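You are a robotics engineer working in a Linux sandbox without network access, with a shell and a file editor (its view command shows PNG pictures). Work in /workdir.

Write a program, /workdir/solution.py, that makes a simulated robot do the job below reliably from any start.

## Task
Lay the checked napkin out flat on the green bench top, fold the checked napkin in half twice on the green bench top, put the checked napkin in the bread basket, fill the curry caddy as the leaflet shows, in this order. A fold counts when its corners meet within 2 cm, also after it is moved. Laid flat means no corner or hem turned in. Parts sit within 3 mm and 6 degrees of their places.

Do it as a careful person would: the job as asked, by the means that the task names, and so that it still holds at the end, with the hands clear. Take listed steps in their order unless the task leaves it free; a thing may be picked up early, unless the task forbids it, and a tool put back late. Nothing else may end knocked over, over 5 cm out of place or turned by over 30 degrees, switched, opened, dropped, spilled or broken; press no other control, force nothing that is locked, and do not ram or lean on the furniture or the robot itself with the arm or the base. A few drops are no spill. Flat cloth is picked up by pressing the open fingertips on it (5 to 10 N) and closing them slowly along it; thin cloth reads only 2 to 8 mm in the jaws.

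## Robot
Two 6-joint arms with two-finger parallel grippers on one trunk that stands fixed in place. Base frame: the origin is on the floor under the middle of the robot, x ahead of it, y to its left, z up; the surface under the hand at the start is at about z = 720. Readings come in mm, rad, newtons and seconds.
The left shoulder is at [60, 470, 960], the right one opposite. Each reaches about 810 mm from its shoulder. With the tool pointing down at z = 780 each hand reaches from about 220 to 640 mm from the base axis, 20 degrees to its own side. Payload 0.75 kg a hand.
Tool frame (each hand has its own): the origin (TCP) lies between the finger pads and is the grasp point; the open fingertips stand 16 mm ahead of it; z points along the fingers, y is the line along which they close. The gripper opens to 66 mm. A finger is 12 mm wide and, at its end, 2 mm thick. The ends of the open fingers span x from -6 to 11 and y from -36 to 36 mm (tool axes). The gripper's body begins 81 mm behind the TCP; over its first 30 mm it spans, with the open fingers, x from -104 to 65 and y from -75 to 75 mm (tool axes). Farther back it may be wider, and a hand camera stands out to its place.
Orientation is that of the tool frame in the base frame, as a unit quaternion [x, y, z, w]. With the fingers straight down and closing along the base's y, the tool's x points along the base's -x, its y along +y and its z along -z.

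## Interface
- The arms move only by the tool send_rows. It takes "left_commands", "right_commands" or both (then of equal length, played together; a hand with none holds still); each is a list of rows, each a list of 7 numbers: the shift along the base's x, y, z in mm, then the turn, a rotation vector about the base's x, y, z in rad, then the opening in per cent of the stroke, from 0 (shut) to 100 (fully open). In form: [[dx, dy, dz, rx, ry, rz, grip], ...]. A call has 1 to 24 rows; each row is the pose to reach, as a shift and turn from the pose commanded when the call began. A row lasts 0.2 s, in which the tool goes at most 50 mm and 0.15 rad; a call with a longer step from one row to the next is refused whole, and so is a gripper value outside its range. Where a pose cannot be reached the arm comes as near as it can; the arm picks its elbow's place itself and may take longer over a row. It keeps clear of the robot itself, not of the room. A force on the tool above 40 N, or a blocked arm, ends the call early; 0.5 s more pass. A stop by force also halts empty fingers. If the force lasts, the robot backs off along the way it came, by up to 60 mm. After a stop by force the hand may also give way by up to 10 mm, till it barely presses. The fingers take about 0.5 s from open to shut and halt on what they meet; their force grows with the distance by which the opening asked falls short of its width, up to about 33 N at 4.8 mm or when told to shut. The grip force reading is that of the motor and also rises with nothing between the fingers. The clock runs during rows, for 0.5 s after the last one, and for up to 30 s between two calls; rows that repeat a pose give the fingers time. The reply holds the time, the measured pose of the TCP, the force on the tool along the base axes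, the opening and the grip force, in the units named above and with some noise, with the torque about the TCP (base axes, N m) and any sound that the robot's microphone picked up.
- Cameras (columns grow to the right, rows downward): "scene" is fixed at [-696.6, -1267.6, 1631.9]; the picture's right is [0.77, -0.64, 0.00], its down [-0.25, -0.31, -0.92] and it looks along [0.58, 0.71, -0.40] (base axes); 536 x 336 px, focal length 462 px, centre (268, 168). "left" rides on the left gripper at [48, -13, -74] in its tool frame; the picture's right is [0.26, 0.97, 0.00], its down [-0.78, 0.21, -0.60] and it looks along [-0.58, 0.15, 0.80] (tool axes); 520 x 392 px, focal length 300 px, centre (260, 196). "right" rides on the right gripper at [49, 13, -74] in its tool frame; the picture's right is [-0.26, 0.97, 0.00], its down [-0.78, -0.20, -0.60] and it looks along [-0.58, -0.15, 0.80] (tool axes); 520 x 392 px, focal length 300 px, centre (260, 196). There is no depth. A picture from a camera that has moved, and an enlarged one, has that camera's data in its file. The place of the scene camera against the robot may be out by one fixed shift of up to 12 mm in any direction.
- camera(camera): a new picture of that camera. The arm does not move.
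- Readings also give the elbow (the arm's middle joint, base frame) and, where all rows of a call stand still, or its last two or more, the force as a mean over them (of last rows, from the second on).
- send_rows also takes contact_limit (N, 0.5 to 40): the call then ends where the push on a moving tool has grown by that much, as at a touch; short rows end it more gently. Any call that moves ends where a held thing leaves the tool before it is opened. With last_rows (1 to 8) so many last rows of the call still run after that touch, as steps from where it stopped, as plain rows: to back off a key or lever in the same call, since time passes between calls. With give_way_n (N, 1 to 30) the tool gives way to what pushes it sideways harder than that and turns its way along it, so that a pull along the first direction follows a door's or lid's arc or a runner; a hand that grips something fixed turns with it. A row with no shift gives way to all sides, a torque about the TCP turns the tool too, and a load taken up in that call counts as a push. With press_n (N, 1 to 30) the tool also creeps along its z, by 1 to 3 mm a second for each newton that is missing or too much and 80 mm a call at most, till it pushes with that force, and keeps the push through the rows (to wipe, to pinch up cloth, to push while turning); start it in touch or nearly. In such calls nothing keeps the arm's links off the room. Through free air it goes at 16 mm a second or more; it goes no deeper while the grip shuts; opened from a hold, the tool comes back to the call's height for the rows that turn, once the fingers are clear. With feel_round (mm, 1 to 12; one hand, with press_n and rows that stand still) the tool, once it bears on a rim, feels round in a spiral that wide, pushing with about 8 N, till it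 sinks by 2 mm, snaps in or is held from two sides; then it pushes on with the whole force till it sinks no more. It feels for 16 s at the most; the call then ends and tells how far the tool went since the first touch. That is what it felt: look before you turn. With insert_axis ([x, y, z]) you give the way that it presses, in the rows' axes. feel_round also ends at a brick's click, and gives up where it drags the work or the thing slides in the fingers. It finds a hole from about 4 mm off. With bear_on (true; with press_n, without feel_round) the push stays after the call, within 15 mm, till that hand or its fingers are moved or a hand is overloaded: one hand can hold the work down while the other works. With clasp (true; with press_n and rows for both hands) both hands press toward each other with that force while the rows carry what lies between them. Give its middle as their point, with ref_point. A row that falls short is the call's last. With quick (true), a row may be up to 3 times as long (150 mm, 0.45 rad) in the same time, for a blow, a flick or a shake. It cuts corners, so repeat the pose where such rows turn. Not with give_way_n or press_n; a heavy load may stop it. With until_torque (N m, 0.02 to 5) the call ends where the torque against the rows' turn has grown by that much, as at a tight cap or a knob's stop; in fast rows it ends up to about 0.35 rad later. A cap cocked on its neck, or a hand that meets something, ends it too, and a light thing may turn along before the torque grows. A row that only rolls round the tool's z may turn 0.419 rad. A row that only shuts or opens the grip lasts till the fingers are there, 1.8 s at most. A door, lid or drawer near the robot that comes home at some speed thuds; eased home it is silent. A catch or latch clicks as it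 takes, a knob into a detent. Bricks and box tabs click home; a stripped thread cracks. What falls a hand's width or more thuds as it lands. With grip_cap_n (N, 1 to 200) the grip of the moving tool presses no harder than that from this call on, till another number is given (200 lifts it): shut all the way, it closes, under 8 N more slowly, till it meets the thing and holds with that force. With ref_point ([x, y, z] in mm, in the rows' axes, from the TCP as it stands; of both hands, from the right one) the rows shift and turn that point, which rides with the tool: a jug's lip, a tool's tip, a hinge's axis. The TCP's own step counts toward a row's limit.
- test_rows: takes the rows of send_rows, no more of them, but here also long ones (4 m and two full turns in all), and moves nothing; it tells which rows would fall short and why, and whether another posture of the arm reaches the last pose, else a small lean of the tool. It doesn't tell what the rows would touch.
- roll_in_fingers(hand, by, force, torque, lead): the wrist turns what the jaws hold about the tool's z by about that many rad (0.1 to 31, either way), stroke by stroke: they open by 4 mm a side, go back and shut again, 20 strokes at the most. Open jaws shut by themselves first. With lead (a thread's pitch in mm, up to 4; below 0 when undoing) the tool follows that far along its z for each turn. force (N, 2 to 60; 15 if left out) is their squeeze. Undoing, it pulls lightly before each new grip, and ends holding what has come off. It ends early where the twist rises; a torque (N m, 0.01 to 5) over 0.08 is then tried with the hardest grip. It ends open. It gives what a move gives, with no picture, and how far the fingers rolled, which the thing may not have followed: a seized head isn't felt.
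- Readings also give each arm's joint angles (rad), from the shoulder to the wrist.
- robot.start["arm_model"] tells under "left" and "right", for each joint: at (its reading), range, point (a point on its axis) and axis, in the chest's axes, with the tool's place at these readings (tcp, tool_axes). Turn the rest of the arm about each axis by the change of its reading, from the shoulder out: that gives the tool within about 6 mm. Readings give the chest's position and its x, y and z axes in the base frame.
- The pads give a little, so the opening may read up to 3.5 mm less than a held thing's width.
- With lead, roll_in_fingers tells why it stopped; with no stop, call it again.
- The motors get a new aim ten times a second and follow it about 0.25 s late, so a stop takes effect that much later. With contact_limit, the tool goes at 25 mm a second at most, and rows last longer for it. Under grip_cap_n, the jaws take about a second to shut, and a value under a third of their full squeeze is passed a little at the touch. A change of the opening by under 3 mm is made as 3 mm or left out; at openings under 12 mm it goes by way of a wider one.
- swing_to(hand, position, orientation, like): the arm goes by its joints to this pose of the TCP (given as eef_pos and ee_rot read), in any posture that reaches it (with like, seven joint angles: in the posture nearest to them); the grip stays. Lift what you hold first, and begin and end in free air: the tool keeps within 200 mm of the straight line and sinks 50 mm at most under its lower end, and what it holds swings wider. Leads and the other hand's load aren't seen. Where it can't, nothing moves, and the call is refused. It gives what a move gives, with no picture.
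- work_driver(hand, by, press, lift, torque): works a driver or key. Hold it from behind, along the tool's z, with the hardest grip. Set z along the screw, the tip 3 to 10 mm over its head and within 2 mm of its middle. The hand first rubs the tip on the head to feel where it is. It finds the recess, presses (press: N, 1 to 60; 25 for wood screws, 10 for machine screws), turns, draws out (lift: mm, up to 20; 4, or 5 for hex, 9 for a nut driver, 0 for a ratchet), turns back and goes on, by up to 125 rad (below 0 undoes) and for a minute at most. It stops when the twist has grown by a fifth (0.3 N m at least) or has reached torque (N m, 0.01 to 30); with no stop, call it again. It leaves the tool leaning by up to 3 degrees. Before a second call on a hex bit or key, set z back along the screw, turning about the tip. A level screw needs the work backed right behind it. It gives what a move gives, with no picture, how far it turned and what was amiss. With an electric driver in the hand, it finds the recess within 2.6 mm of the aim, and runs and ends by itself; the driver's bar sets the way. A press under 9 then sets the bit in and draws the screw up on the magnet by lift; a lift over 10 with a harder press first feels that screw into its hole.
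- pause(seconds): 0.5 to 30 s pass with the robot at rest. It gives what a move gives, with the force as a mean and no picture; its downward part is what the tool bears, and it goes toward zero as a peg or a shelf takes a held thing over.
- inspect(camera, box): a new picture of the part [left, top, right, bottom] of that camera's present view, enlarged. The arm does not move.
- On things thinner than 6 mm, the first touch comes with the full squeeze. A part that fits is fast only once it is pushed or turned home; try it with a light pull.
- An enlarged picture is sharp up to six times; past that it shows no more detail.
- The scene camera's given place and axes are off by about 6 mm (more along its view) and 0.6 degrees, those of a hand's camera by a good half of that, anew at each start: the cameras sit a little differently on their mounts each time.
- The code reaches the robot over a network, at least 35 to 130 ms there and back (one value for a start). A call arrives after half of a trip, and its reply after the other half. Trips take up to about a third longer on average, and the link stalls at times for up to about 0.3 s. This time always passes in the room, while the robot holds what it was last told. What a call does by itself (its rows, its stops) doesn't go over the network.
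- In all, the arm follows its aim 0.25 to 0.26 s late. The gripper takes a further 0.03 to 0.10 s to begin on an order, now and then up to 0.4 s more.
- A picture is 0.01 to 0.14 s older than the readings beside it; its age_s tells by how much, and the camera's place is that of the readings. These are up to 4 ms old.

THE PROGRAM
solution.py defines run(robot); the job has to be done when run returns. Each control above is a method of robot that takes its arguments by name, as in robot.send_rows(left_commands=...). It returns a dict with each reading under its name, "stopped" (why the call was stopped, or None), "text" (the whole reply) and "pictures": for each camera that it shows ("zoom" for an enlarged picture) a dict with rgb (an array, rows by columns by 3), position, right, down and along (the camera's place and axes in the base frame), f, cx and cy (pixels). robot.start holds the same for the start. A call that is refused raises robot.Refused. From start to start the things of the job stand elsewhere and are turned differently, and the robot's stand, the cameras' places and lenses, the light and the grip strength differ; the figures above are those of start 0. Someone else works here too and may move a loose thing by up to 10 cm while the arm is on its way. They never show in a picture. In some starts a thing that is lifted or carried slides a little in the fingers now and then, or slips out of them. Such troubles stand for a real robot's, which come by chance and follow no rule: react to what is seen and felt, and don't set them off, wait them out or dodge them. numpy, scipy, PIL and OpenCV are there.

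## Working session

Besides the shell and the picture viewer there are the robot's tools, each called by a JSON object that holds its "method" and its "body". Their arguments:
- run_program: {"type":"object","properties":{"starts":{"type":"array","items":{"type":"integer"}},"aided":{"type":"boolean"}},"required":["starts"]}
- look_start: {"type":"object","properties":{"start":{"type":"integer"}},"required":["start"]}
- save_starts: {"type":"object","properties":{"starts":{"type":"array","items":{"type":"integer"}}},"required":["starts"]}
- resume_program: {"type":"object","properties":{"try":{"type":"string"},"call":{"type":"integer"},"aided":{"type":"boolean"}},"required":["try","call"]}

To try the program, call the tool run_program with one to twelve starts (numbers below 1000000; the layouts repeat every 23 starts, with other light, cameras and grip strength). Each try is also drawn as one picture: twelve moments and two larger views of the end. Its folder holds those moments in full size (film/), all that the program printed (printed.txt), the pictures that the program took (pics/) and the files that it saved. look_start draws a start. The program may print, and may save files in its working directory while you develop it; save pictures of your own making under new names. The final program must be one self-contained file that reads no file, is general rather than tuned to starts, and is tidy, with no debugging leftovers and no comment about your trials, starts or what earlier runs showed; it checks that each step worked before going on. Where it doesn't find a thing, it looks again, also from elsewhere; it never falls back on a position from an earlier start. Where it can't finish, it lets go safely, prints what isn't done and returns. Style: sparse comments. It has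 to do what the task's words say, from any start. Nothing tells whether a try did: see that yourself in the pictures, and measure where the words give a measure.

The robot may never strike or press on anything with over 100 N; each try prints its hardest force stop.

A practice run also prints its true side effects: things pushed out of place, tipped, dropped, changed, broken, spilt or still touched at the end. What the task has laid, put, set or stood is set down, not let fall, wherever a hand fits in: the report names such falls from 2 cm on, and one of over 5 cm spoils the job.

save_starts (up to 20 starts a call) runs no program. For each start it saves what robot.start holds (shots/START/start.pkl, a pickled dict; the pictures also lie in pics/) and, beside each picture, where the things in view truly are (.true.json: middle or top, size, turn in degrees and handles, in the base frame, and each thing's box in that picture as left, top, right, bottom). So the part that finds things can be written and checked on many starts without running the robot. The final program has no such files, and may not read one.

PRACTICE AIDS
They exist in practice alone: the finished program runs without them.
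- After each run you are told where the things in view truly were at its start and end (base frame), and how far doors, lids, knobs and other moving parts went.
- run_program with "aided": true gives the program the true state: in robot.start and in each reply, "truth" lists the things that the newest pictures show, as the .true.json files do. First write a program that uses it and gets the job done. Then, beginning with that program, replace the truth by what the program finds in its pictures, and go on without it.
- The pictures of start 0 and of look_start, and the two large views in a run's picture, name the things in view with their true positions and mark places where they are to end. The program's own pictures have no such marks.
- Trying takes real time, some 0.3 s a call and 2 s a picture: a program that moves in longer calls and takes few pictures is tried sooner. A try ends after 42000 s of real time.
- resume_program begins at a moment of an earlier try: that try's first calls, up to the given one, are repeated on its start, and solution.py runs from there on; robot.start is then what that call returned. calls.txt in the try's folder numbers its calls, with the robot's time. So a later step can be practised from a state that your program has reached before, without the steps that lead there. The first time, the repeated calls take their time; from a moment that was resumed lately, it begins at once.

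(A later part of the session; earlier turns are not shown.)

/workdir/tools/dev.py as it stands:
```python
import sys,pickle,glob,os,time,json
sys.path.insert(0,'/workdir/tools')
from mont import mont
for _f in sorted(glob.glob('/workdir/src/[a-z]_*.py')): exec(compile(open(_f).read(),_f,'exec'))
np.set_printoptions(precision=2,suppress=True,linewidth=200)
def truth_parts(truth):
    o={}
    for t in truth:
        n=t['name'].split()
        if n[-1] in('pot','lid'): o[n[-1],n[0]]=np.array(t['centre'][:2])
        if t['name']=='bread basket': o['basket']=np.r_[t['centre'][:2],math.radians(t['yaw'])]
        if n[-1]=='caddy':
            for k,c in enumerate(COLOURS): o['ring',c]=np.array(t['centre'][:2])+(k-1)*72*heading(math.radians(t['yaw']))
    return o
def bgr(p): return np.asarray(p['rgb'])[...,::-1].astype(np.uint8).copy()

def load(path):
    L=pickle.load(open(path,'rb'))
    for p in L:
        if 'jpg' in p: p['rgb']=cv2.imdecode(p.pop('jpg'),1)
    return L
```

```bash
cd /workdir && cat src/d_bench.py src/e_cloth.py src/f_parts.py src/g_basket.py
```

```text
# ---------------------------------------------------------------- the bench and what stands on it

CELL = 4.0
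MAP = np.dstack(np.meshgrid(np.arange(120, 820, CELL), np.arange(-640, 820, CELL), indexing="ij"))
LOOSE = [(kind, colour) for kind in ("pot", "lid") for colour in COLOURS]
CADDY_HALF = (110.0, 38.0)
NAPKIN = 330.0


def disc(cells):
    return cv2.getStructuringElement(cv2.MORPH_ELLIPSE, (cells, cells))


def opened(mask, cells):
    return cv2.morphologyEx(mask.astype(np.uint8), cv2.MORPH_OPEN, disc(cells)) > 0


def largest(mask, weight=None):
    count, label = cv2.connectedComponents(mask.astype(np.uint8), connectivity=4)
    size = np.bincount(label.ravel(), (mask if weight is None else mask & weight).ravel(), count)
    return (label == size.argmax()) & mask


def filled_hull(mask):
    out = np.zeros(mask.shape, np.uint8)
    if mask.any():
        cv2.fillConvexPoly(out, cv2.convexHull(np.argwhere(mask)[:, ::-1].astype(np.int32)), 1)
    return out > 0


def distance_to(mask):
    return CELL * (ndimage.distance_transform_edt(~mask) - ndimage.distance_transform_edt(mask))


def on_map(field, xy):
    return sample(field, (np.asarray(xy)[..., 1::-1] - MAP[0, 0, ::-1]) / CELL, 999.0)


class Bench:
    """The bench top as a map, with the places of the things on it."""

    def __init__(self, views, parts, basket):
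        self.parts, self.basket = parts, basket
        free = np.zeros(MAP.shape[:2], bool)
        for v in views:
            uv = v.pixels(MAP)
            seen = (sample(v.free, uv) > 0.99) & (np.linalg.norm(MAP - v.p[:2], axis=2) < 1.3 * (v.p[2] - BENCH))
            free |= seen & (sample(v.mask("bench"), uv) > 0.9)
        top = filled_hull(largest(opened(free, 5)))
        self.front = float(np.median(MAP[top.argmax(0), 0, 0][top.any(0)])) + 8
        self.to_wall = distance_to(~top[len(top) // 2][None].repeat(len(top), 0))
        known = self.to_parts(MAP) < 12
        known |= self.to_caddy(MAP) < 12
        known |= box_distance(MAP, basket, BASKET / 2) < 15
        holes = opened(top & ~free & ~known, 7)
        # the leaflet is the large thing at the back
        back = largest(holes, MAP[..., 0] > 700)
        self.to_leaflet = distance_to(filled_hull(back & (MAP[..., 0] > 560)))
        self.work = self.work_place()
        self.cloth = None

    def note(self, view):
        """Takes over the places of the pots and lids in a picture, and tells which they are."""
        found = {}
        for key, (xy, *_) in find_parts(view).items():
            raised = view.onto(view.pixels(xy, ROUND[key[0]][1]), SEATED[key[0]])
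            if key in LOOSE and on_map(self.to_leaflet, xy) > 0:
                found[key] = raised if self.to_caddy(raised) < -8 else xy
        self.parts.update(found)
        return found

    def note_caddy(self, view):
        """Follows the caddy, with what stands in it, to where the picture shows its board."""
        last = self.caddy()
        wood = opened(sample(view.mask("wood"), view.pixels(MAP, 12)) > 0.5, 2) & (self.to_leaflet > 5)
        board = largest(cv2.dilate(wood.astype(np.uint8), disc(5)) > 0, wood & (self.to_caddy(MAP) < 110)) & wood
        if board.sum() < 150:
            return False
        centre, size, turn = cv2.minAreaRect(MAP[board].astype(np.float32))
        if abs(max(size) - 2 * CADDY_HALF[0]) > 20 or abs(min(size) - 2 * CADDY_HALF[1]) > 15:
            return False
        turn = wrap(math.radians(turn + 90 * (size[1] > size[0])) - last[2], math.pi)
        self.parts.update({k: centre + rz(turn)[:2, :2] @ (xy - last[:2])
                           for k, xy in self.parts.items() if self.to_caddy(xy) < 0})
        return True

    def caddy(self):
        rings = np.array([self.parts["ring", c] for c in COLOURS])
        return np.r_[rings.mean(0), angle(rings[2] - rings[0])]

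    def to_caddy(self, xy):
        return box_distance(xy, self.caddy(), CADDY_HALF)

    def to_parts(self, xy, but=None):
        others = [self.parts[k] for k in LOOSE if k in self.parts and k != but] + [vec(9999, 0)]
        return np.linalg.norm(np.asarray(xy)[..., None, :] - np.array(others), axis=-1).min(-1) - 25

    def headroom(self, h, tip, r):
        """How far the hand and forearm stay from the walls and the leaflet, which slopes back."""
        balls = hand_balls(h, tip, r)
        height = balls[:, 2] - BENCH - balls[:, 3] / 2
        leaflet = on_map(self.to_leaflet, balls[:, :2] - np.outer(np.minimum(0.33 * height, 80), (1, 0)))
        return float((np.minimum(np.maximum(leaflet, height - 260), on_map(self.to_wall, balls)) - balls[:, 3]).min())

    def work_place(self):
        """Where the open napkin has most room, near the middle between the arms."""
        rim = np.array([p for u in np.linspace(-1, 1, 17) for p in ((u, 1), (1, u))]) * NAPKIN / 2
        places = [vec(x, y) for x in np.arange(380, 460, 5.0) for y in np.arange(-60, 70, 5.0)]
        return max(places, key=lambda c: min(self.to_caddy(c + rim).min(), 40)
                   + min(on_map(self.to_leaflet, c + rim).min(), 18)
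                   + 3 * min(c[0] - NAPKIN / 2 - self.front, 12) - 0.1 * abs(c[1] - 20) - 0.1 * c[0])


# ---------------------------------------------------------------- seeing the napkin

FINE = 2.0
GRID = np.dstack(np.meshgrid(np.arange(120, 740, FINE), np.arange(-500, 440, FINE), indexing="ij"))
CHECK = 35.0
PINCH = 60.0
HEM_INSET = 41.0


def on_grid(field, xy, outside=0.0):
    return sample(field, (np.asarray(xy)[..., ::-1] - GRID[0, 0, ::-1]) / FINE, outside)


class Cloth:
    """The napkin's outline and weave as seen from above; earlier views count first."""

    def __init__(self, views, bench, height=2.0):
        cover, self.dye = np.zeros((2, *GRID.shape[:2]), np.float32)
        self.unseen = np.ones(GRID.shape[:2], bool)
        for v in views:
            uv = v.pixels(GRID, height)
            new = self.unseen & (sample(v.free, uv) > 0.99)
            cover[new] = sample(v.mask("napkin"), uv)[new]
            self.dye[new] = 1 - np.exp(-sample(v.a, uv)[new])
            self.unseen &= ~new
        mask = (cover > 0.5) & (on_map(bench.to_leaflet, GRID) > 6) & (bench.to_caddy(GRID) > 4)
        for key in set(LOOSE) & set(bench.parts):
            for xy in (bench.parts[key], views[0].onto(views[0].pixels(bench.parts[key], ROUND[key[0]][1]), height)):
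                mask &= np.linalg.norm(GRID - xy, axis=2) > 27
        mask = cv2.morphologyEx(mask.astype(np.uint8), cv2.MORPH_CLOSE, disc(3))
        self.mask = ndimage.binary_fill_holes(largest(opened(mask, 3), self.dye > 0.55))
        self.points = GRID[self.mask]
        self.area = len(self.points) * FINE ** 2 / NAPKIN ** 2
        self.found = self.area > 0.06
        if not self.found:
            return
        self.middle = self.points.mean(0)
        self.depth = FINE * (ndimage.distance_transform_edt(self.mask) - ndimage.distance_transform_edt(~self.mask))
        line = max(cv2.findContours(self.mask.astype(np.uint8), cv2.RETR_EXTERNAL, cv2.CHAIN_APPROX_NONE)[0], key=len)
        self.outline = GRID[line[:, 0, 1], line[:, 0, 0]]
        hidden = on_grid(cv2.dilate(self.unseen.astype(np.uint8), disc(5)), self.outline) > 0
        self.hidden = self.outline[hidden].mean(0) if hidden.sum() > 3 else None

    def distance(self, xy):
        return -on_grid(self.depth, xy, -999.0)

    def hem_likeness(self, edge, inward):
        """How much the weave inside each edge point looks like flat cloth that ends in a hem there."""
        deep, along = [g.ravel() for g in np.meshgrid(np.arange(3, 72, 3.0), np.arange(-18, 19, 3.0))]
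        across = inward[:, ::-1] * vec(-1, 1)
        xy = edge[:, None] + deep[:, None] * inward[:, None] + along[:, None] * across[:, None]
        dye = on_grid(self.dye, xy)
        dye -= dye.mean(1, keepdims=True)
        rows, columns = [dye @ np.exp(2j * math.pi * u / CHECK) / len(u) for u in (deep, along)]
        flat = np.clip(4 * abs(rows) * abs(columns) / (dye.var(1) + 1e-6) / 0.8, 0, 1)
        # a hem runs along the middle of a stripe
        return flat, flat * np.cos(np.angle(rows)) ** 4

    def holds(self):
        """Places to pinch just inside the outline: edge point, inward direction, flatness and hem likeness."""
        line = ndimage.gaussian_filter1d(self.outline, 1.0, axis=0, mode="wrap")
        along = np.roll(line, -7, 0) - np.roll(line, 7, 0)
        inward = along[:, ::-1] * vec(-1, 1) / (np.linalg.norm(along, axis=1, keepdims=True) + 1e-9)
        inward *= np.sign((self.distance(line - 5 * inward) - self.distance(line + 5 * inward)).sum())
        edge, inward = (line - inward * FINE / 2)[::2], inward[::2]
        tips = [edge + inward * (HEM_INSET + k * PINCH / 2) for k in (-1, 0, 1)]
        fits = (self.distance(tips[0]) < -7) & (self.distance(tips[1]) < -14) & (self.distance(tips[2]) < -12)
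        edge, inward = edge[fits], inward[fits]
        return (edge, inward, *self.hem_likeness(edge, inward))

    def box(self):
        """Corners of the smallest rectangle round the napkin."""
        (x, y), (a, b), turn = cv2.minAreaRect(self.outline.astype(np.float32))
        return cv2.boxPoints(((x, y), (a + FINE, b + FINE), turn)).astype(float)

    def sides(self):
        box = self.box()
        return sorted([box[1] - box[0], box[2] - box[1]], key=norm)

    def turn(self):
        return angle(self.sides()[1])

    def is_flat(self):
        return bool(self.area > 0.92 and norm(self.sides()[0]) > NAPKIN - 16 and (self.distance(self.box()) < 15).all())

    def is_folded(self, length):
        """Whether the layers lie on each other as a rectangle that long and half a napkin wide."""
        wide, long = map(norm, self.sides())
        return bool(NAPKIN / 2 - 22 < wide < NAPKIN / 2 + 10 and length - 22 < long < length + 14
                    and (self.distance(self.box()) < 20).all())

    def corners(self):
        """The outline's farthest point toward each corner of its box."""
        box = self.box()
        outward = [unit(unit(box[i] - box[i - 1]) + unit(box[i] - box[i - 3])) for i in range(4)]
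        return np.array([self.outline[np.argmax(self.outline @ d)] + d * FINE for d in outward])


# ---------------------------------------------------------------- pots and lids

# how far the fingertips reach down past the measured circle
GRIP_DEPTH = {"pot": 23.0, "lid": -5.0}
GRIP_WIDTH = {"pot": (38.0, 53.0), "lid": (8.0, 19.0)}
# how deep each part goes into its seat
SEAT_DEPTH = {"pot": 12.0, "lid": 6.0}
KNOB_RADIUS, KNOB_HEIGHT = 8.0, 13.5
PART_LEANS = (0, 0.12, -0.12, 0.24, -0.24, 0.36, -0.36, 0.48)


class Parts:
    """Finds, lifts and sets down pots and lids with the left hand."""

    def __init__(self, rig, bench):
        self.rig, self.bench = rig, bench

    def clear(self, tip, r):
        return can_reach("left", tip, r) and self.bench.headroom("left", tip, r) > 6

    def travel(self, tip, r, opening, quick=True):
        rig = self.rig
        rig.rise(["left"], 125)
        a, b = joints_at("left", *rig.pose("left")), joints_at("left", tip, r)
        direct = all(self.clear(*pose_at("left", a + (b - a) * t)) for t in (0.25, 0.5, 0.75))
        if not (direct and rig.swing({"left": (tip, r, opening)}, quick)):
            rig.swing({"left": (*HOME["left"][:2], opening)}, quick)
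            rig.swing({"left": (tip, r, opening)}, quick)

    def attitude(self, xy, key, leans=PART_LEANS):
        """The turn of the hand with most room at xy, as (room, yaw, lean)."""
        bench, options = self.bench, []
        toward = bearing("left", xy)
        for lean in leans:
            for yaw in toward + np.arange(-2.4, 2.41, 0.2):
                r = tool(yaw, lean)
                if not (self.clear(above(xy, 12), r) and can_reach("left", above(xy, 125), r)):
                    continue
                fingers = xy + np.outer([-48, -36, 36, 48], perp(heading(yaw)))
                room = min(bench.to_parts(fingers, key).min() - 8, bench.headroom("left", above(xy, 12), r) - 4, 18)
                if bench.to_caddy(xy) > 0:
                    room = min(room, bench.to_caddy(fingers).min() - 4)
                if bench.cloth:
                    room = min(room, np.maximum(bench.cloth.distance(fingers), -10).min() + 4)
                options.append((room - 12 * abs(lean) - 2.5 * abs(yaw - toward), yaw, lean))
            if options and max(options)[0] > 12:
                break
        return max(options, default=None)

    def in_caddy(self, key):
        return self.bench.to_caddy(self.bench.parts[key]) < 0

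    def spot(self, key, near, view, on_pot=False):
        """The middle of a part's circle in space, with its distance taken from its size."""
        radius, height = ROUND[key[0]][0], near[2] - BENCH
        fit = fit_round(view, *key, near[:2], height, reach=10.0)
        if fit is not None and on_pot:
            fit = fit_edge(view, fit[0], radius, height, 6, 0.09)
        if fit is None or fit[2] < 0.4 or abs(fit[1] / radius - 1) > 0.14:
            return None
        return view.p + (above(fit[0], height) - view.p) * radius / fit[1]

    def search(self, key):
        """Looks for a part from above, first where it was last seen."""
        bench = self.bench
        last = [bench.parts[key]] if key in bench.parts else []
        for xy in last + [vec(x, y) for y in (420, 230, 540, 30) for x in (340, 520)]:
            self.travel(*viewpoint("left", xy, 400))
            if key in bench.note(self.rig.look("left")):
                return
        raise Failed("the %s %s was not found" % key[::-1])

    def find_caddy(self):
        for shift in ((0, 0), (0, 90), (0, -90), (-90, 0)):
            self.travel(*viewpoint("left", self.bench.caddy()[:2] + shift, 430))
            if self.bench.note_caddy(self.rig.look("left")):
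                return
        raise Failed("the caddy was not found")

    def holds(self, kind):
        return GRIP_WIDTH[kind][0] < self.rig.opening("left") < GRIP_WIDTH[kind][1]

    def pick(self, key, leans=PART_LEANS):
        """Takes a part up. Returns the hand's lean and where the part's circle lies from the fingertips."""
        rig, kind, lost = self.rig, key[0], key not in self.bench.parts
        for _ in range(7):
            if lost:
                self.search(key)
            raised = self.in_caddy(key)
            at = above(self.bench.parts[key], SEATED[kind] + 3 if raised else ROUND[kind][1])
            best = self.attitude(at[:2], key, leans) or self.attitude(at[:2], key)
            if best is None:
                raise Failed("the %s %s is out of reach" % key[::-1])
            r = tool(*best[1:])
            self.travel(at - (135 + BENCH - at[2]) * r[:, 2], r, STROKE)
            at = self.spot(key, at, rig.look("left"), raised and kind == "lid")
            if at is not None:
                rig.go("left", (at - (30 if kind == "pot" else 42) * r[:, 2], r), step=35)
                at = self.spot(key, at, rig.look("left"), raised and kind == "lid")
            lost = at is None
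            if lost:
                continue
            self.bench.parts[key] = at[:2]
            # the pads meet the part 8 mm behind the fingertips
            tip = at - (GRIP_DEPTH[kind] - 8) * UP + 8 * r[:, 2]
            rig.go("left", (tip - 26 * r[:, 2], r, STROKE if kind == "pot" else 36))
            if rig.settle("left", tip, r, 2.0):
                rig.set_grip({"left": 0}, grip_cap_n=30)
            tip, r = rig.pose("left")
            if self.holds(kind):
                rig.go("left", (tip + 25 * UP, r), (above(tip, 125), r), step=30)
                if self.holds(kind):
                    return best[2], (at - tip) @ r * vec(1, 0, 1)
            rig.set_grip({"left": STROKE})
        raise Failed("the %s %s could not be lifted" % key[::-1])

    def set_down(self, key, tip, r, depth=0.0):
        """Lowers the held part to its place, feels for its seat if it stays on the rim, and lets go."""
        rig, kind = self.rig, key[0]
        rig.glide("left", tip + (depth + 4) * UP, r, (30, 15, 7, 2.5, 0) if depth else (25, 0))
        rig.touch(["left"], 3, 7 if depth else 4)
        if kind == "pot" and depth and rig.pose("left")[0][2] > tip[2] + 6:
            rig.set_grip({"left": 0}, 2, press_n=5, feel_round=4, **DOWN)
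        rig.set_grip({"left": 62 if kind == "pot" else 34}, 2)
        tip, r = rig.pose("left")
        rig.go("left", (tip - 30 * r[:, 2], r), (tip - 70 * r[:, 2], r, STROKE), step=30)

    def parking(self, key, lean):
        """A free place for a part, out of the napkin's way, and the hand's turn there."""
        bench = self.bench
        places = MAP[::3, ::3].reshape(-1, 2)
        places = places[(places[:, 1] > bench.work[1] + NAPKIN / 2 + 85) & (places[:, 0] > max(bench.front + 45, 265))]
        room = np.min([bench.to_parts(places, key) - 25, bench.to_caddy(places) - 20,
                       on_map(bench.to_wall, places) - 60, on_map(bench.to_leaflet, places) - 70], 0)
        if bench.cloth:
            room = np.minimum(room, bench.cloth.distance(places) - 30)
        for i in np.argsort(0.03 * np.linalg.norm(places - bench.parts[key], axis=1) - np.minimum(room, 35))[:120]:
            best = room[i] > 8 and self.attitude(places[i], key, (0,)) and self.attitude(places[i], key, (lean,))
            if best:
                return places[i], tool(*best[1:])
        raise Failed("there is no room to put the %s %s aside" % key[::-1])

    def park(self, key, lean, offset):
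        xy, r = self.parking(key, lean)
        tip = above(xy, ROUND[key[0]][1]) - r @ offset
        self.travel(above(tip, 125), r, 0, quick=False)
        if not self.holds(key[0]):
            self.search(key)
            return False
        self.set_down(key, tip, r)
        self.bench.parts[key] = xy
        return True

    def move_aside(self, key):
        if not any(self.park(key, *self.pick(key)) for _ in range(4)):
            raise Failed("the %s %s could not be put aside" % key[::-1])

    def sighting(self, target, yaw, lean):
        """A pose from which the target shows just beyond the held part."""
        shift, turn = self.rig.arms["left"].lens()
        for more, height in itertools.product((0, 0.1, 0.2, 0.3, -0.1), (135, 160)):
            r = tool(yaw, lean + more)
            ray, to_tip = r @ turn @ vec(0, -0.56, 1), TIP * r[:, 2] - r @ shift
            tip = target + to_tip - ray * (target[2] + to_tip[2] - BENCH - height) / ray[2]
            if self.clear(tip, r):
                return tip, r
        return None

    def aim(self, key, under, lean, offset):
        """Looks at the seat and at the part in the fingers. Returns the part's goal and the hand's turn and tip there."""
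        rig = self.rig
        target = above(self.bench.parts[under], SEATED[under[0]])
        best = self.attitude(target[:2], key, (lean,))
        pose = best and self.sighting(target, *best[1:])
        if not pose:
            return None
        self.travel(*pose, 0, quick=False)
        view, (tip, r) = rig.look("left"), rig.pose("left")
        seen, target = self.spot(key, tip + r @ offset, view), self.spot(under, target, view)
        if target is None:
            return None
        offset = offset if seen is None else (seen - tip) @ r
        goal, r = target + (SEATED[key[0]] - SEATED[under[0]]) * UP, tool(*best[1:])
        return goal, r, goal - r @ offset

    def sits(self, key, goal):
        view = self.rig.look("left")
        seen = self.spot(key, goal, view, key[0] == "lid")
        if seen is None:
            self.search(key)
            return False
        self.bench.parts[key] = seen[:2]
        if key[0] == "pot":
            return norm((seen - goal)[:2]) < 3.5 and seen[2] - goal[2] < 9
        knob = fit_edge(view, seen[:2], KNOB_RADIUS, seen[2] - BENCH + KNOB_HEIGHT, 4, 0.09)[0]
        return norm((seen - goal)[:2]) < 4 and seen[2] - goal[2] < 4 and norm(knob - seen[:2]) < 1.6

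    def seat(self, key):
        """Puts a pot in its ring or a lid on its pot. One that does not sit is first stood on the bench again."""
        under = ("ring" if key[0] == "pot" else "pot", key[1])
        for _ in range(7):
            leans = [a for a in PART_LEANS if self.attitude(self.bench.parts[under], key, (a,))]
            held = self.pick(key, leans)
            plan = None if self.in_caddy(key) else self.aim(key, under, *held)
            if not self.holds(key[0]):
                self.search(key)
            elif plan is None:
                self.park(key, *held)
                self.find_caddy()
            else:
                self.set_down(key, plan[2], plan[1], SEAT_DEPTH[key[0]])
                self.bench.parts[key] = plan[0][:2]
                if self.sits(key, plan[0]):
                    return
        raise Failed("the %s %s does not sit in its place" % key[::-1])

    def fill_caddy(self):
        for key in LOOSE:
            self.seat(key)


# ---------------------------------------------------------------- the basket

BASKET_WALL = 108.0


class Basket:
    """Slides the basket with the right hand, to make room for the napkin and back again."""

    def __init__(self, rig, bench):
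        self.rig, self.bench = rig, bench
        self.moved = np.zeros(3)

    def find(self):
        rig, last = self.rig, self.bench.basket
        rig.rise(HANDS, 125)
        edges = []
        for shift in ((0, 0), (0, -110), (0, 110), (100, 0), (-100, 0)):
            rig.swing({"right": viewpoint("right", last[:2] + shift, 430)})
            view = rig.look("right")
            edges.append((view, basket_edge(view)))
            pose = fit_basket(edges)
            if pose is not None:
                self.bench.basket = np.r_[pose[:2], last[2] + wrap(pose[2] - last[2], math.pi / 2)]
                return self.bench.basket
        raise Failed("the basket was not found")

    def wall_grip(self, start, goal, cloth):
        """A function from the basket's pose to the hand's, for the handiest place on its wall."""
        def grip(side, along, flip, lean):
            def pose(at, height):
                out = heading(at[2] + side)
                xy = at[:2] + out * BASKET_WALL + perp(out) * along
                return above(xy, height), tool(at[2] + side + flip, lean)
            return pose

        options = []
        for side, along, flip, lean in itertools.product(
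                np.arange(4) * math.pi / 2, (0, -45, 45), (math.pi / 2, -math.pi / 2), (0, 0.25, -0.25)):
            pose = grip(side, along, flip, lean)
            ends = [pose(at, z) for at in (start, goal) for z in (12, 100)]
            turn = max(abs(joints_at("right", *p)[5]) for p in ends)
            if turn < 2.2 and all(can_reach("right", *p) and self.bench.headroom("right", *p) > 10 for p in ends):
                room = min(float(cloth.distance(ends[0][0][:2])), 45)
                options.append((room - 0.15 * abs(along) - 30 * abs(lean) - 3 * turn, len(options), pose))
        if not options:
            raise Failed("the basket is out of reach")
        return max(options)[2]

    def slide(self, goal, cloth):
        rig = self.rig
        for _ in range(4):
            start = self.find()
            if norm((goal - start)[:2]) < 15 and abs(goal[2] - start[2]) < 0.14:
                return
            pose = self.wall_grip(start, goal, cloth)
            rig.swing({"right": (*pose(start, 100), 50)})
            rig.go("right", pose(start, 48))
            if rig.go("right", pose(start, 25), pose(start, 13), step=12):
                rig.set_grip({"right": 0}, grip_cap_n=15)
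                if rig.opening("right") > 2:
                    rig.go("right", *[pose(start + (goal - start) * t, 15) for t in (0.25, 0.5, 0.75, 1, 1)], step=20)
                    self.moved += goal - start
                rig.set_grip({"right": 30})
        raise Failed("the basket could not be slid to its place")

    def make_room(self, work, cloth):
        start = self.bench.basket
        edge = work[1] - NAPKIN / 2
        if start[1] + BASKET / 2 * (abs(math.cos(start[2])) + abs(math.sin(start[2]))) - 8 > edge - 35:
            self.place = self.find()
            x, y, yaw = self.place
            self.slide(vec(x, min(y, edge - 50 - BASKET / 2), yaw - wrap(yaw, math.pi / 2)), cloth)

    def put_back(self, cloth):
        if self.moved.any():
            self.slide(self.place, cloth)
            self.moved[:] = 0
```

```bash
cd /workdir && cat exp/trace.py exp/t3.py exp/m1.py tools/sh.py tools/sub.py
```

```text
import sys, os, pickle, time
START = int(os.getcwd().split('start')[-1].split('_')[0]) if 'start' in os.getcwd() else -1
class Tee:
    def __init__(s): s.f=open('log.txt','w')
    def write(s,x): s.f.write(x); s.f.flush()
    def flush(s): pass
np.set_printoptions(precision=1,suppress=True,linewidth=250)
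STACK=[]
class Spy:
    def __init__(s,robot): s.r=robot; s.start=robot.start; s.Refused=robot.Refused; s.log=[]; s.n=0; s.tag=''; s.truth=robot.start.get('truth'); s.t=robot.start.get('time_s',0); s.T={}; s.fmax=0; s.times=[]; s.t0=time.time()
    def __getattr__(s,name):
        def call(**k):
            if s.t>G.get('limit',1e9): G['limit']=1e9; raise TimeUp
            t0=time.time(); r=getattr(s.r,name)(**k); s.n+=1
            s.times.append((s.n,name,'.'.join(STACK[-2:]),r.get('time_s',s.t)-s.t,time.time()-t0)); s.t=r.get('time_s',s.t)
            if r.get('truth'): s.truth=r['truth']; s.T.update({t['name']:t for t in s.truth})
            for p in (r.get('pictures') or {}).values():
                p=dict(p); rgb=p.pop('rgb'); p['jpg']=cv2.imencode('.png',np.asarray(rgb,np.uint8))[1]
                p.update(cam=k.get('camera'),truth=r.get('truth'),tag=s.tag or '.'.join(STACK[-2:]),n=s.n,t=s.t); s.log.append(p)
            if name=='send_rows':
                extra=[l[:260] for l in r['text'].split('\n') if l and not l.startswith(('time_s','left_','right_','chest','left joints','right joints','stops so far','head pan'))]
                if extra: print('   ! call',s.n,'t=%.1f'%s.t,'.'.join(STACK[-2:]),extra)
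            return r
        return call
G={}
def brief(x):
    if isinstance(x,Cloth): return 'Cloth(%.2f)'%x.area
    if isinstance(x,dict): return '{'+' '.join(f'{brief(k)}:{brief(v)}' for k,v in x.items())+'}'
    if isinstance(x,(tuple,list)): return '('+' '.join(map(brief,x))+')'
    if isinstance(x,(float,np.floating)): return '%.2f'%x
    if isinstance(x,np.ndarray): return str(x) if x.size<5 else 'M'
    return str(x) if isinstance(x,(str,int,bool,np.bool_,type(None))) else '_'
def traced(cls,name,after=None,quiet=False):
    f=getattr(cls,name)
    def w(self,*a,**k):
        spy=G['spy']; STACK.append(name); n0=spy.n; r='EXC'
        try: r=f(self,*a,**k); return r
        finally:
            if not quiet: print(' '*len(STACK)+f'{name} #{n0}-{spy.n} t={spy.t:.0f}',brief(a)[:150],'->',brief(r)[:200])
            if after: after(self,a,r)
            STACK.pop()
    setattr(cls,name,w)
def napkin_truth(tag=''):
    for t in G['spy'].truth or []:
        if 'own_corners' in t:
            C=np.array(t['own_corners'],float); d=lambda i,j:int(norm(C[i]-C[j]))
            print('NAP',tag,'#%d'%G['spy'].n,(C-vec(0,0,720)).astype(int).tolist(),t['lies_open'],'top',t['top_z']-720,'sides',[d(i,i-3) for i in range(4)],'diag',d(0,2),d(1,3))
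def scene(tag,c=None,r=260):
    spy=G['spy']; old,spy.tag=spy.tag,tag
    if 'scene' not in G: G['scene']=spy.start.get('pictures',{}).get('scene') or spy.camera(camera='scene')['pictures']['scene']
    p=G['scene']; X=(vec(400,30,860) if c is None else c)-p['position']; z=X@p['along']; u=p['cx']+p['f']*(X@p['right'])/z; v=p['cy']+p['f']*(X@p['down'])/z; k=p['f']*r/z
    spy.inspect(camera='scene',box=[int(x) for x in (max(0,u-k*1.33),max(0,v-k),min(536,u+k*1.33),min(336,v+k))]); spy.tag=old; napkin_truth(tag)
def snap(tag,hands=HANDS):
    spy=G['spy']; old,spy.tag=spy.tag,tag
    for h in hands: spy.camera(camera=h)
    spy.tag=old
def show(tag,hands=HANDS):
    g=G['rig']; print('   ',tag,*[f"{h[0]} {g.pose(h)[0]-vec(0,0,720)} F{np.array(g.read.get(h+'_mean force',g.read[h+'_force']))} o{g.opening(h)}" for h in hands])
def part_truth(key):
    for n,t in G['spy'].T.items():
        w=n.split()
        if (w[-1],w[0])==tuple(key): return np.r_[t['centre'][:2],t['centre'][2]-720]
def save_state():
    g=G['rig']; pickle.dump(dict(x={h:g.arms[h].x for h in HANDS},bench=dict(G['bench'].__dict__,cloth=None) if 'bench' in G else None,extra=G.get('extra')),open('state.pkl','wb'))
def load_state(rig,path):
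    S=pickle.load(open(path,'rb')); b=Bench.__new__(Bench); b.__dict__=S['bench']
    for h in HANDS: rig.arms[h].x=S['x'][h]
    G['bench']=b; G['extra']=S.get('extra'); return b
def run(robot):
    sys.stdout=Tee(); G['spy']=Spy(robot); G['rig']=rig=Rig(G['spy'])
    try: body(rig)
    except Exception:
        import traceback; traceback.print_exc(file=sys.stdout); print('EXCEPTION',file=sys.stderr)
    save_state(); pickle.dump(G['spy'].log,open('log.pkl','wb')); pickle.dump(G['spy'].times,open('times.pkl','wb')); print('END t=%.0f real %.0f'%(G['spy'].t,time.time()-G['spy'].t0))
traced(Parts,'spot',lambda s,a,r:None if r is None or isinstance(r,str) or part_truth(a[0]) is None else print('      vs truth',r-vec(0,0,720)-part_truth(a[0])))
for n in ('search','pick','move_aside','seat','aim','sits','park','find_caddy','set_down'): traced(Parts,n)
for n in ('find','slide'): traced(Basket,n)
traced(Napkin,'look',lambda s,a,r:(napkin_truth('look'),None if isinstance(r,str) else print('     seen',r.corners().round().astype(int).tolist(),'box',np.linalg.norm(r.sides(),axis=1),'gaps',r.distance(r.box()))))
for n in ('pull','make_room','hem_spots','spread','first_fold','second_fold','stow','drop','lay_folded'): traced(Napkin,n)
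traced(Napkin,'pinch',lambda s,a,r:(show('up',a[0]),snap('up',a[0]),napkin_truth('up')))
traced(Hold,'stretch',lambda s,a,r:(print('     gap %.0f'%s.gap),scene('hang')))
traced(Rig,'touch',lambda s,a,r:show('touch',a[0]),quiet=True)
class TimeUp(Exception): pass
def caddy_truth():
    for n,t in G['spy'].T.items():
        if n.endswith('caddy'): return {c:np.array(t['centre'][:2])+(k-1)*72*heading(math.radians(t['yaw'])) for k,c in enumerate(COLOURS)}
_glide=Rig.glide
def glide(self,h,tip,r,heights):
    _glide(self,h,tip,r,heights); print('     GLIDE err',self.pose(h)[0]-tip); G['tip']=tip
    if len(heights)>2:
        snap('hover',['left']); key=G['key']; t=part_truth(key); under=caddy_truth()[key[1]] if key[0]=='pot' else part_truth(('pot',key[1]))[:2]
        print('     TRUE hover',key,'tool',(np.r_[t[:2]-under,0]@r)[:2],'z',t[2],'tip',tip-vec(0,0,720))
Rig.glide=glide
_lay=Napkin.lay_folded
def lay(self,hold,*a):
    scene('hang2'); _lay(self,hold,*a)
Napkin.lay_folded=lay
_move=Rig.move
def move(self,goals,*a,**k):
    if STACK[-1:]==['pinch'] and 'fold' in ''.join(STACK) and len(next(iter(goals.values())))==3: snap('near',list(goals))
    return _move(self,goals,*a,**k)
Rig.move=move
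def body(rig):
    G['bench']=bench=survey(rig); print('survey t=%.0f'%G['spy'].t,len(bench.parts),bench.front,bench.work,bench.basket); save_state()
    parts=Parts(rig,bench); basket=Basket(rig,bench); nap=Napkin(rig,bench,parts,basket)
    if START in (2,4,7,9):
        G['limit']=420; rig.home()
        for key in LOOSE: G['key']=key; parts.seat(key)
        rig.home(); return
    G['limit']=270
    cloth=nap.look(); basket.make_room(nap.work,cloth); cloth=nap.make_room(cloth); save_state()
    cloth=nap.fold_twice(cloth); G['limit']=1e9
    basket.put_back(cloth); nap.stow(cloth); rig.swing({'right':viewpoint('right',bench.basket[:2],400)}); snap('end',['right']); napkin_truth('end')
def body(rig):
    G['bench']=bench=survey(rig)
    parts=Parts(rig,bench); basket=Basket(rig,bench); nap=Napkin(rig,bench,parts,basket)
    cloth=nap.look(); nap.make_room=lambda c:c; nap.unfold(cloth,0)
    def fake(c,a,b):
        k=Cloth.__new__(Cloth); k.area=1.; k.outline=np.array([c+(i*a/2,j*b/2) for i in(-1,1) for j in(-1,1)]); return k
    w=bench.work
    nap.first_fold(fake(w,330,330)); print('f1',file=sys.stderr)
    nap.second_fold(fake(vec(418,w[1]),165,330)); print('f2',file=sys.stderr)
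    nap.stow(fake(w-(0,40),165,165))
# sh.py run 'starts' 'regex on "cam tag"' cols w
import sys,re; sys.path.insert(0,'/workdir/tools')
from dev import *
ims=[];lab=[]
for s in sys.argv[2].split(','):
    d=glob.glob(f'/workdir/runs/{sys.argv[1]}_*start{s}')+glob.glob(f'/workdir/runs/{sys.argv[1]}_*start{s}_*')
    for p in load(d[0]+'/log.pkl'):
        name=f"{p['cam']} {p['tag']}"
        if re.search(sys.argv[3],name):
            ims.append(cv2.resize(bgr(p),(520,392)) if p['cam']!='scene' else bgr(p)); lab.append(f"{s} {name} #{p['n']}")
print(len(ims)); mont(ims,'/workdir/view/a.png',int(sys.argv[4]),int(sys.argv[5]),lab)
def sub(name,old,new,n=1):
    path=name if name.startswith('/') else '/workdir/src/'+name
    s=open(path).read(); assert old in s,(path,old); open(path,'w').write(s.replace(old,new) if n==0 else s.replace(old,new,n))
def between(name,a,b,new):
    path=name if name.startswith('/') else '/workdir/src/'+name
    s=open(path).read(); i=s.index(a); j=len(s) if b is None else s.index(b,i); open(path,'w').write(s[:i]+new+s[j:])
```

```bash
cd /workdir && cat tools/mock.py; cat /tmp/mock_start1/log.txt | head -60
```

```text
# dry run of solution.py against a kinematic stand-in (catches crashes, refusals, unreachable rows)
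import sys,os,runpy,copy
sys.path.insert(0,'/workdir/tools')
from dev import *
S=int(sys.argv[1]); d=f'/tmp/mock_start{S}'; os.makedirs(d,exist_ok=True); os.chdir(d)
L=pickle.load(open(f'/workdir/runs/006_start{S}/log.pkl','rb')); cal=pickle.load(open('/workdir/cal006.pkl','rb'))[S]
arms={h:Arm(h) for h in HANDS}
for h in HANDS: arms[h].x=cal[h]
srcs=[(View(arms[p['cam']],p),p) for p in L if p['cam']!='scene' and p['f']<301]
class Robot:
    class Refused(Exception): pass
    def __init__(s):
        s.start=pickle.load(open(f'/workdir/shots/{S}/start.pkl','rb'))
        s.truth=copy.deepcopy(L[-1]['truth']); T={}
        for p in L:
            for t in p['truth'] or []: T[t['name']]=copy.deepcopy(t)
        s.truth=list(T.values()); s.start['truth']=s.truth
        s.cmd={h:(np.array(s.start[h+'_eef_pos'],float),tool(0)) for h in HANDS}; s.g={h:66. for h in HANDS}; s.t=0; s.shut=0; s.cap=0; s.w=46
        if os.environ.get('FLAT'):
            for t in s.truth:
                if 'own_corners' in t: t['own_corners']=[[590,-128,721],[269,-121,721],[270,207,721],[584,189,721]]
    def reply(s,text=''):
        r=dict(time_s=s.t,stopped=None,text=text,truth=s.truth,pictures={})
        for h in HANDS:
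            r.update({h+'_eef_pos':list(s.cmd[h][0]),h+'_ee_rot':list(Rotation.from_matrix(s.cmd[h][1]).as_quat()),h+'_force':[0,0,0],h+'_mean force':[0,0,0],h+'_moment':[0,0,0],h+'_opening':max(s.width(h),s.g[h]),h+'_grasp_force':33.})
        return r
    def width(s,h): return 2. if not s.cap or s.cap>100 else 8. if h=='right' else s.w
    def send_rows(s,**k):
        s.cap=k.get('grip_cap_n',s.cap)
        if k.get('grip_cap_n')==30: s.w=46. if s.g['left']>50 else 13.
        for h in HANDS:
            rows=k.get(h+'_commands')
            if rows is None: continue
            R=np.array(rows,float); assert 1<=len(R)<=24 and R.shape[1]==7 and np.isfinite(R).all()
            D=np.diff(np.vstack([np.zeros(6),R[:,:6]]),axis=0); m=3 if k.get('quick') else 1
            assert np.linalg.norm(D[:,:3],axis=1).max()<=50*m and np.linalg.norm(D[:,3:],axis=1).max()<=.15*m+.002 and R[:,6].min()>=0 and R[:,6].max()<=100,R
            p0,r0=s.cmd[h]
            for row in R:
                p,r=p0+row[:3],rot(row[3:6])@r0
                q=ik(h,p,r)
                if (q<LOW+.02).any() or (q>HIGH-.02).any() or q[2]<.33 or q[4]<.2: print('MOCK near limit',h,p,ik(h,p,r),file=sys.stderr)
            if k.get('press_n'): p=p.copy(); p[2]=736
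            if R[-1,6]>20 and s.g[h]<1:
                for t in s.truth:
                    if 'own_corners' in t: t['own_corners']=[[280,200,721],[280,-100,721],[580,-100,721],[580,200,721]]
            s.cmd[h]=p,r; s.g[h]=R[-1,6]*.66; n=len(R)
        s.t+=n*.2+.5
        return s.reply()
    def pause(s,seconds): s.t+=seconds; return s.reply()
    def camera(s,camera): return s.inspect(camera,None)
    def inspect(s,camera,box):
        if camera=='scene': return dict(pictures={'scene':s.start['pictures']['scene']},truth=s.truth,stopped=None,text='')
        h=camera; p,r=s.cmd[h]; m=arms[h].mount; c=r@m[1]
        z=1 if box is None else 520/(box[2]-box[0]); b=box or [0,0]
        pic=dict(position=p+r@m[0],right=c[:,0],down=c[:,1],along=c[:,2],f=300.2*z,cx=(260-b[0])*z,cy=(196-b[1])*z,rgb=np.zeros((392,520,3),np.uint8))
        v=View(arms[h],pic); uv=np.dstack(np.meshgrid(np.arange(520.),np.arange(392.))); xy=v.onto(uv,8)
        w,q=min(srcs,key=lambda a:norm(a[0].p-v.p)+600*norm(a[0].r[:,2]-v.r[:,2]) if norm(a[0].p-v.p)<30 else 1000+norm(a[0].onto(vec(260,150))-xy[150,260])-a[0].p[2]*.7+900)
        pic['rgb']=np.asarray(q['rgb']) if norm(w.p-v.p)<25 and box is None else sample(np.asarray(q['rgb']),w.pixels(xy,8)).astype(np.uint8)
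        return dict(pictures={h if box is None else 'zoom':pic},truth=s.truth,stopped=None,text='')
r=Robot(); NS={}; exec(compile(open('/workdir/solution.py').read(),'solution.py','exec'),NS)
def tolerant(cls,name):
    f=getattr(NS[cls],name)
    def w(*a,**k):
        try: return f(*a,**k)
        except NS['Failed'] as e: print('MOCK ignores',e)
    setattr(NS[cls],name,w)
for c in (('Basket','slide'),('Parts','seat'),('Parts','move_aside'))[:3]: tolerant(*c)
NS['run'](r); print('mock time',r.t,file=sys.stderr)
 look #20-23 t=12 () -> Cloth(0.37)
NAP look #23 [[390, 54, 1], [454, -44, 1], [602, -44, 1], [570, 167, 1]] 0.35 top 62.0 sides [117, 148, 213, 212] diag 233 240
     seen [[394, 76], [454, -66], [646, 82], [578, 202]] box [204.8 283.4] gaps [47.3 54.7 66.1 13.6]
 hem_spots #23-23 t=12 (Cloth(0.37) 0 0.00) -> ({left:([564.8 145.1] -0.96) right:([432.9  -3.9] -0.90)} {left:-0.30 right:0.45} -1.00)
    touch l [566.8 143.7   8.2] F[0 0 0] o60.0 r [428.2   1.3  -6.2] F[0 0 0] o60.0
  pinch #23-29 t=25 ({left:([564.8 145.1] -0.96) right:([432.9  -3.9] -0.90)} {left:-0.30 right:0.45}) -> None
    up l [562.6 144.6  44.6] F[0 0 0] o2.0 r [436.5  -9.2  44.2] F[0 0 0] o2.0
NAP up #31 [[390, 54, 1], [454, -44, 1], [602, -44, 1], [570, 167, 1]] 0.35 top 62.0 sides [117, 148, 213, 212] diag 233 240
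  stretch #32-34 t=32 ([350.  20.] 330) -> None
     gap 325
NAP hang #35 [[390, 54, 1], [454, -44, 1], [602, -44, 1], [570, 167, 1]] 0.35 top 62.0 sides [117, 148, 213, 212] diag 233 240
    touch l [338.5 185.4   6.5] F[0 0 0] o2.0 r [ 339.5 -145.9   -4. ] F[0 0 0] o2.0
 spread #23-40 t=42 ({left:([564.8 145.1] -0.96) right:([432.9  -3.9] -0.90)} {left:-0.30 right:0.45} -1.00) -> None
    touch l [430.1 140.7   7.9] F[0 0 0] o60.0 r [ 429.9 -100.6   -6. ] F[0 0 0] o60.0
  pinch #40-46 t=50 ({left:([425. 140.] 0.00) right:([ 425. -100.] 0.00)} {left:-0.00 right:-0.00}) -> None
    up l [421.1 138.6  44.4] F[0 0 0] o2.0 r [420.5 -98.1  44.7] F[0 0 0] o2.0
NAP up #48 [[280, 200, 1], [280, -100, 1], [580, -100, 1], [580, 200, 1]] 0.35 top 62.0 sides [300, 300, 300, 300] diag 424 424
  lay_folded #49-53 t=58 (_ [335.  20.] 0.00 -1) -> None
 first_fold #40-53 t=58 (Cloth(1.00)) -> None
    touch r [424.5  17.9  -9.8] F[0 0 0] o60.0
  pinch #53-59 t=67 ({right:([418.  20.] -1.57)} {right:0.25}) -> None
    up r [409.7  24.2  44.6] F[0 0 0] o2.0
NAP up #60 [[280, 200, 1], [280, -100, 1], [580, -100, 1], [580, 200, 1]] 0.35 top 62.0 sides [300, 300, 300, 300] diag 424 424
  lay_folded #61-65 t=75 (_ [425. -95.] -1.57 1) -> None
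 second_fold #53-65 t=75 (Cloth(1.00)) -> None
  find #65-67 t=77 () -> [ 429.9 -265.6    0.4]
    touch r [423.3 -56.5  -6.8] F[0 0 0] o60.0
  pinch #67-73 t=85 ({right:([425.  -61.5] -1.57)} {right:-0.00}) -> None
    up r [426.9 -65.4  44.9] F[0 0 0] o2.0
NAP up #74 [[280, 200, 1], [280, -100, 1], [580, -100, 1], [580, 200, 1]] 0.35 top 62.0 sides [300, 300, 300, 300] diag 424 424
    touch r [ 432.3 -280.7   -3.7] F[0 0 0] o2.0
 stow #65-80 t=96 (Cloth(1.00)) -> None
END t=96 real 13
```

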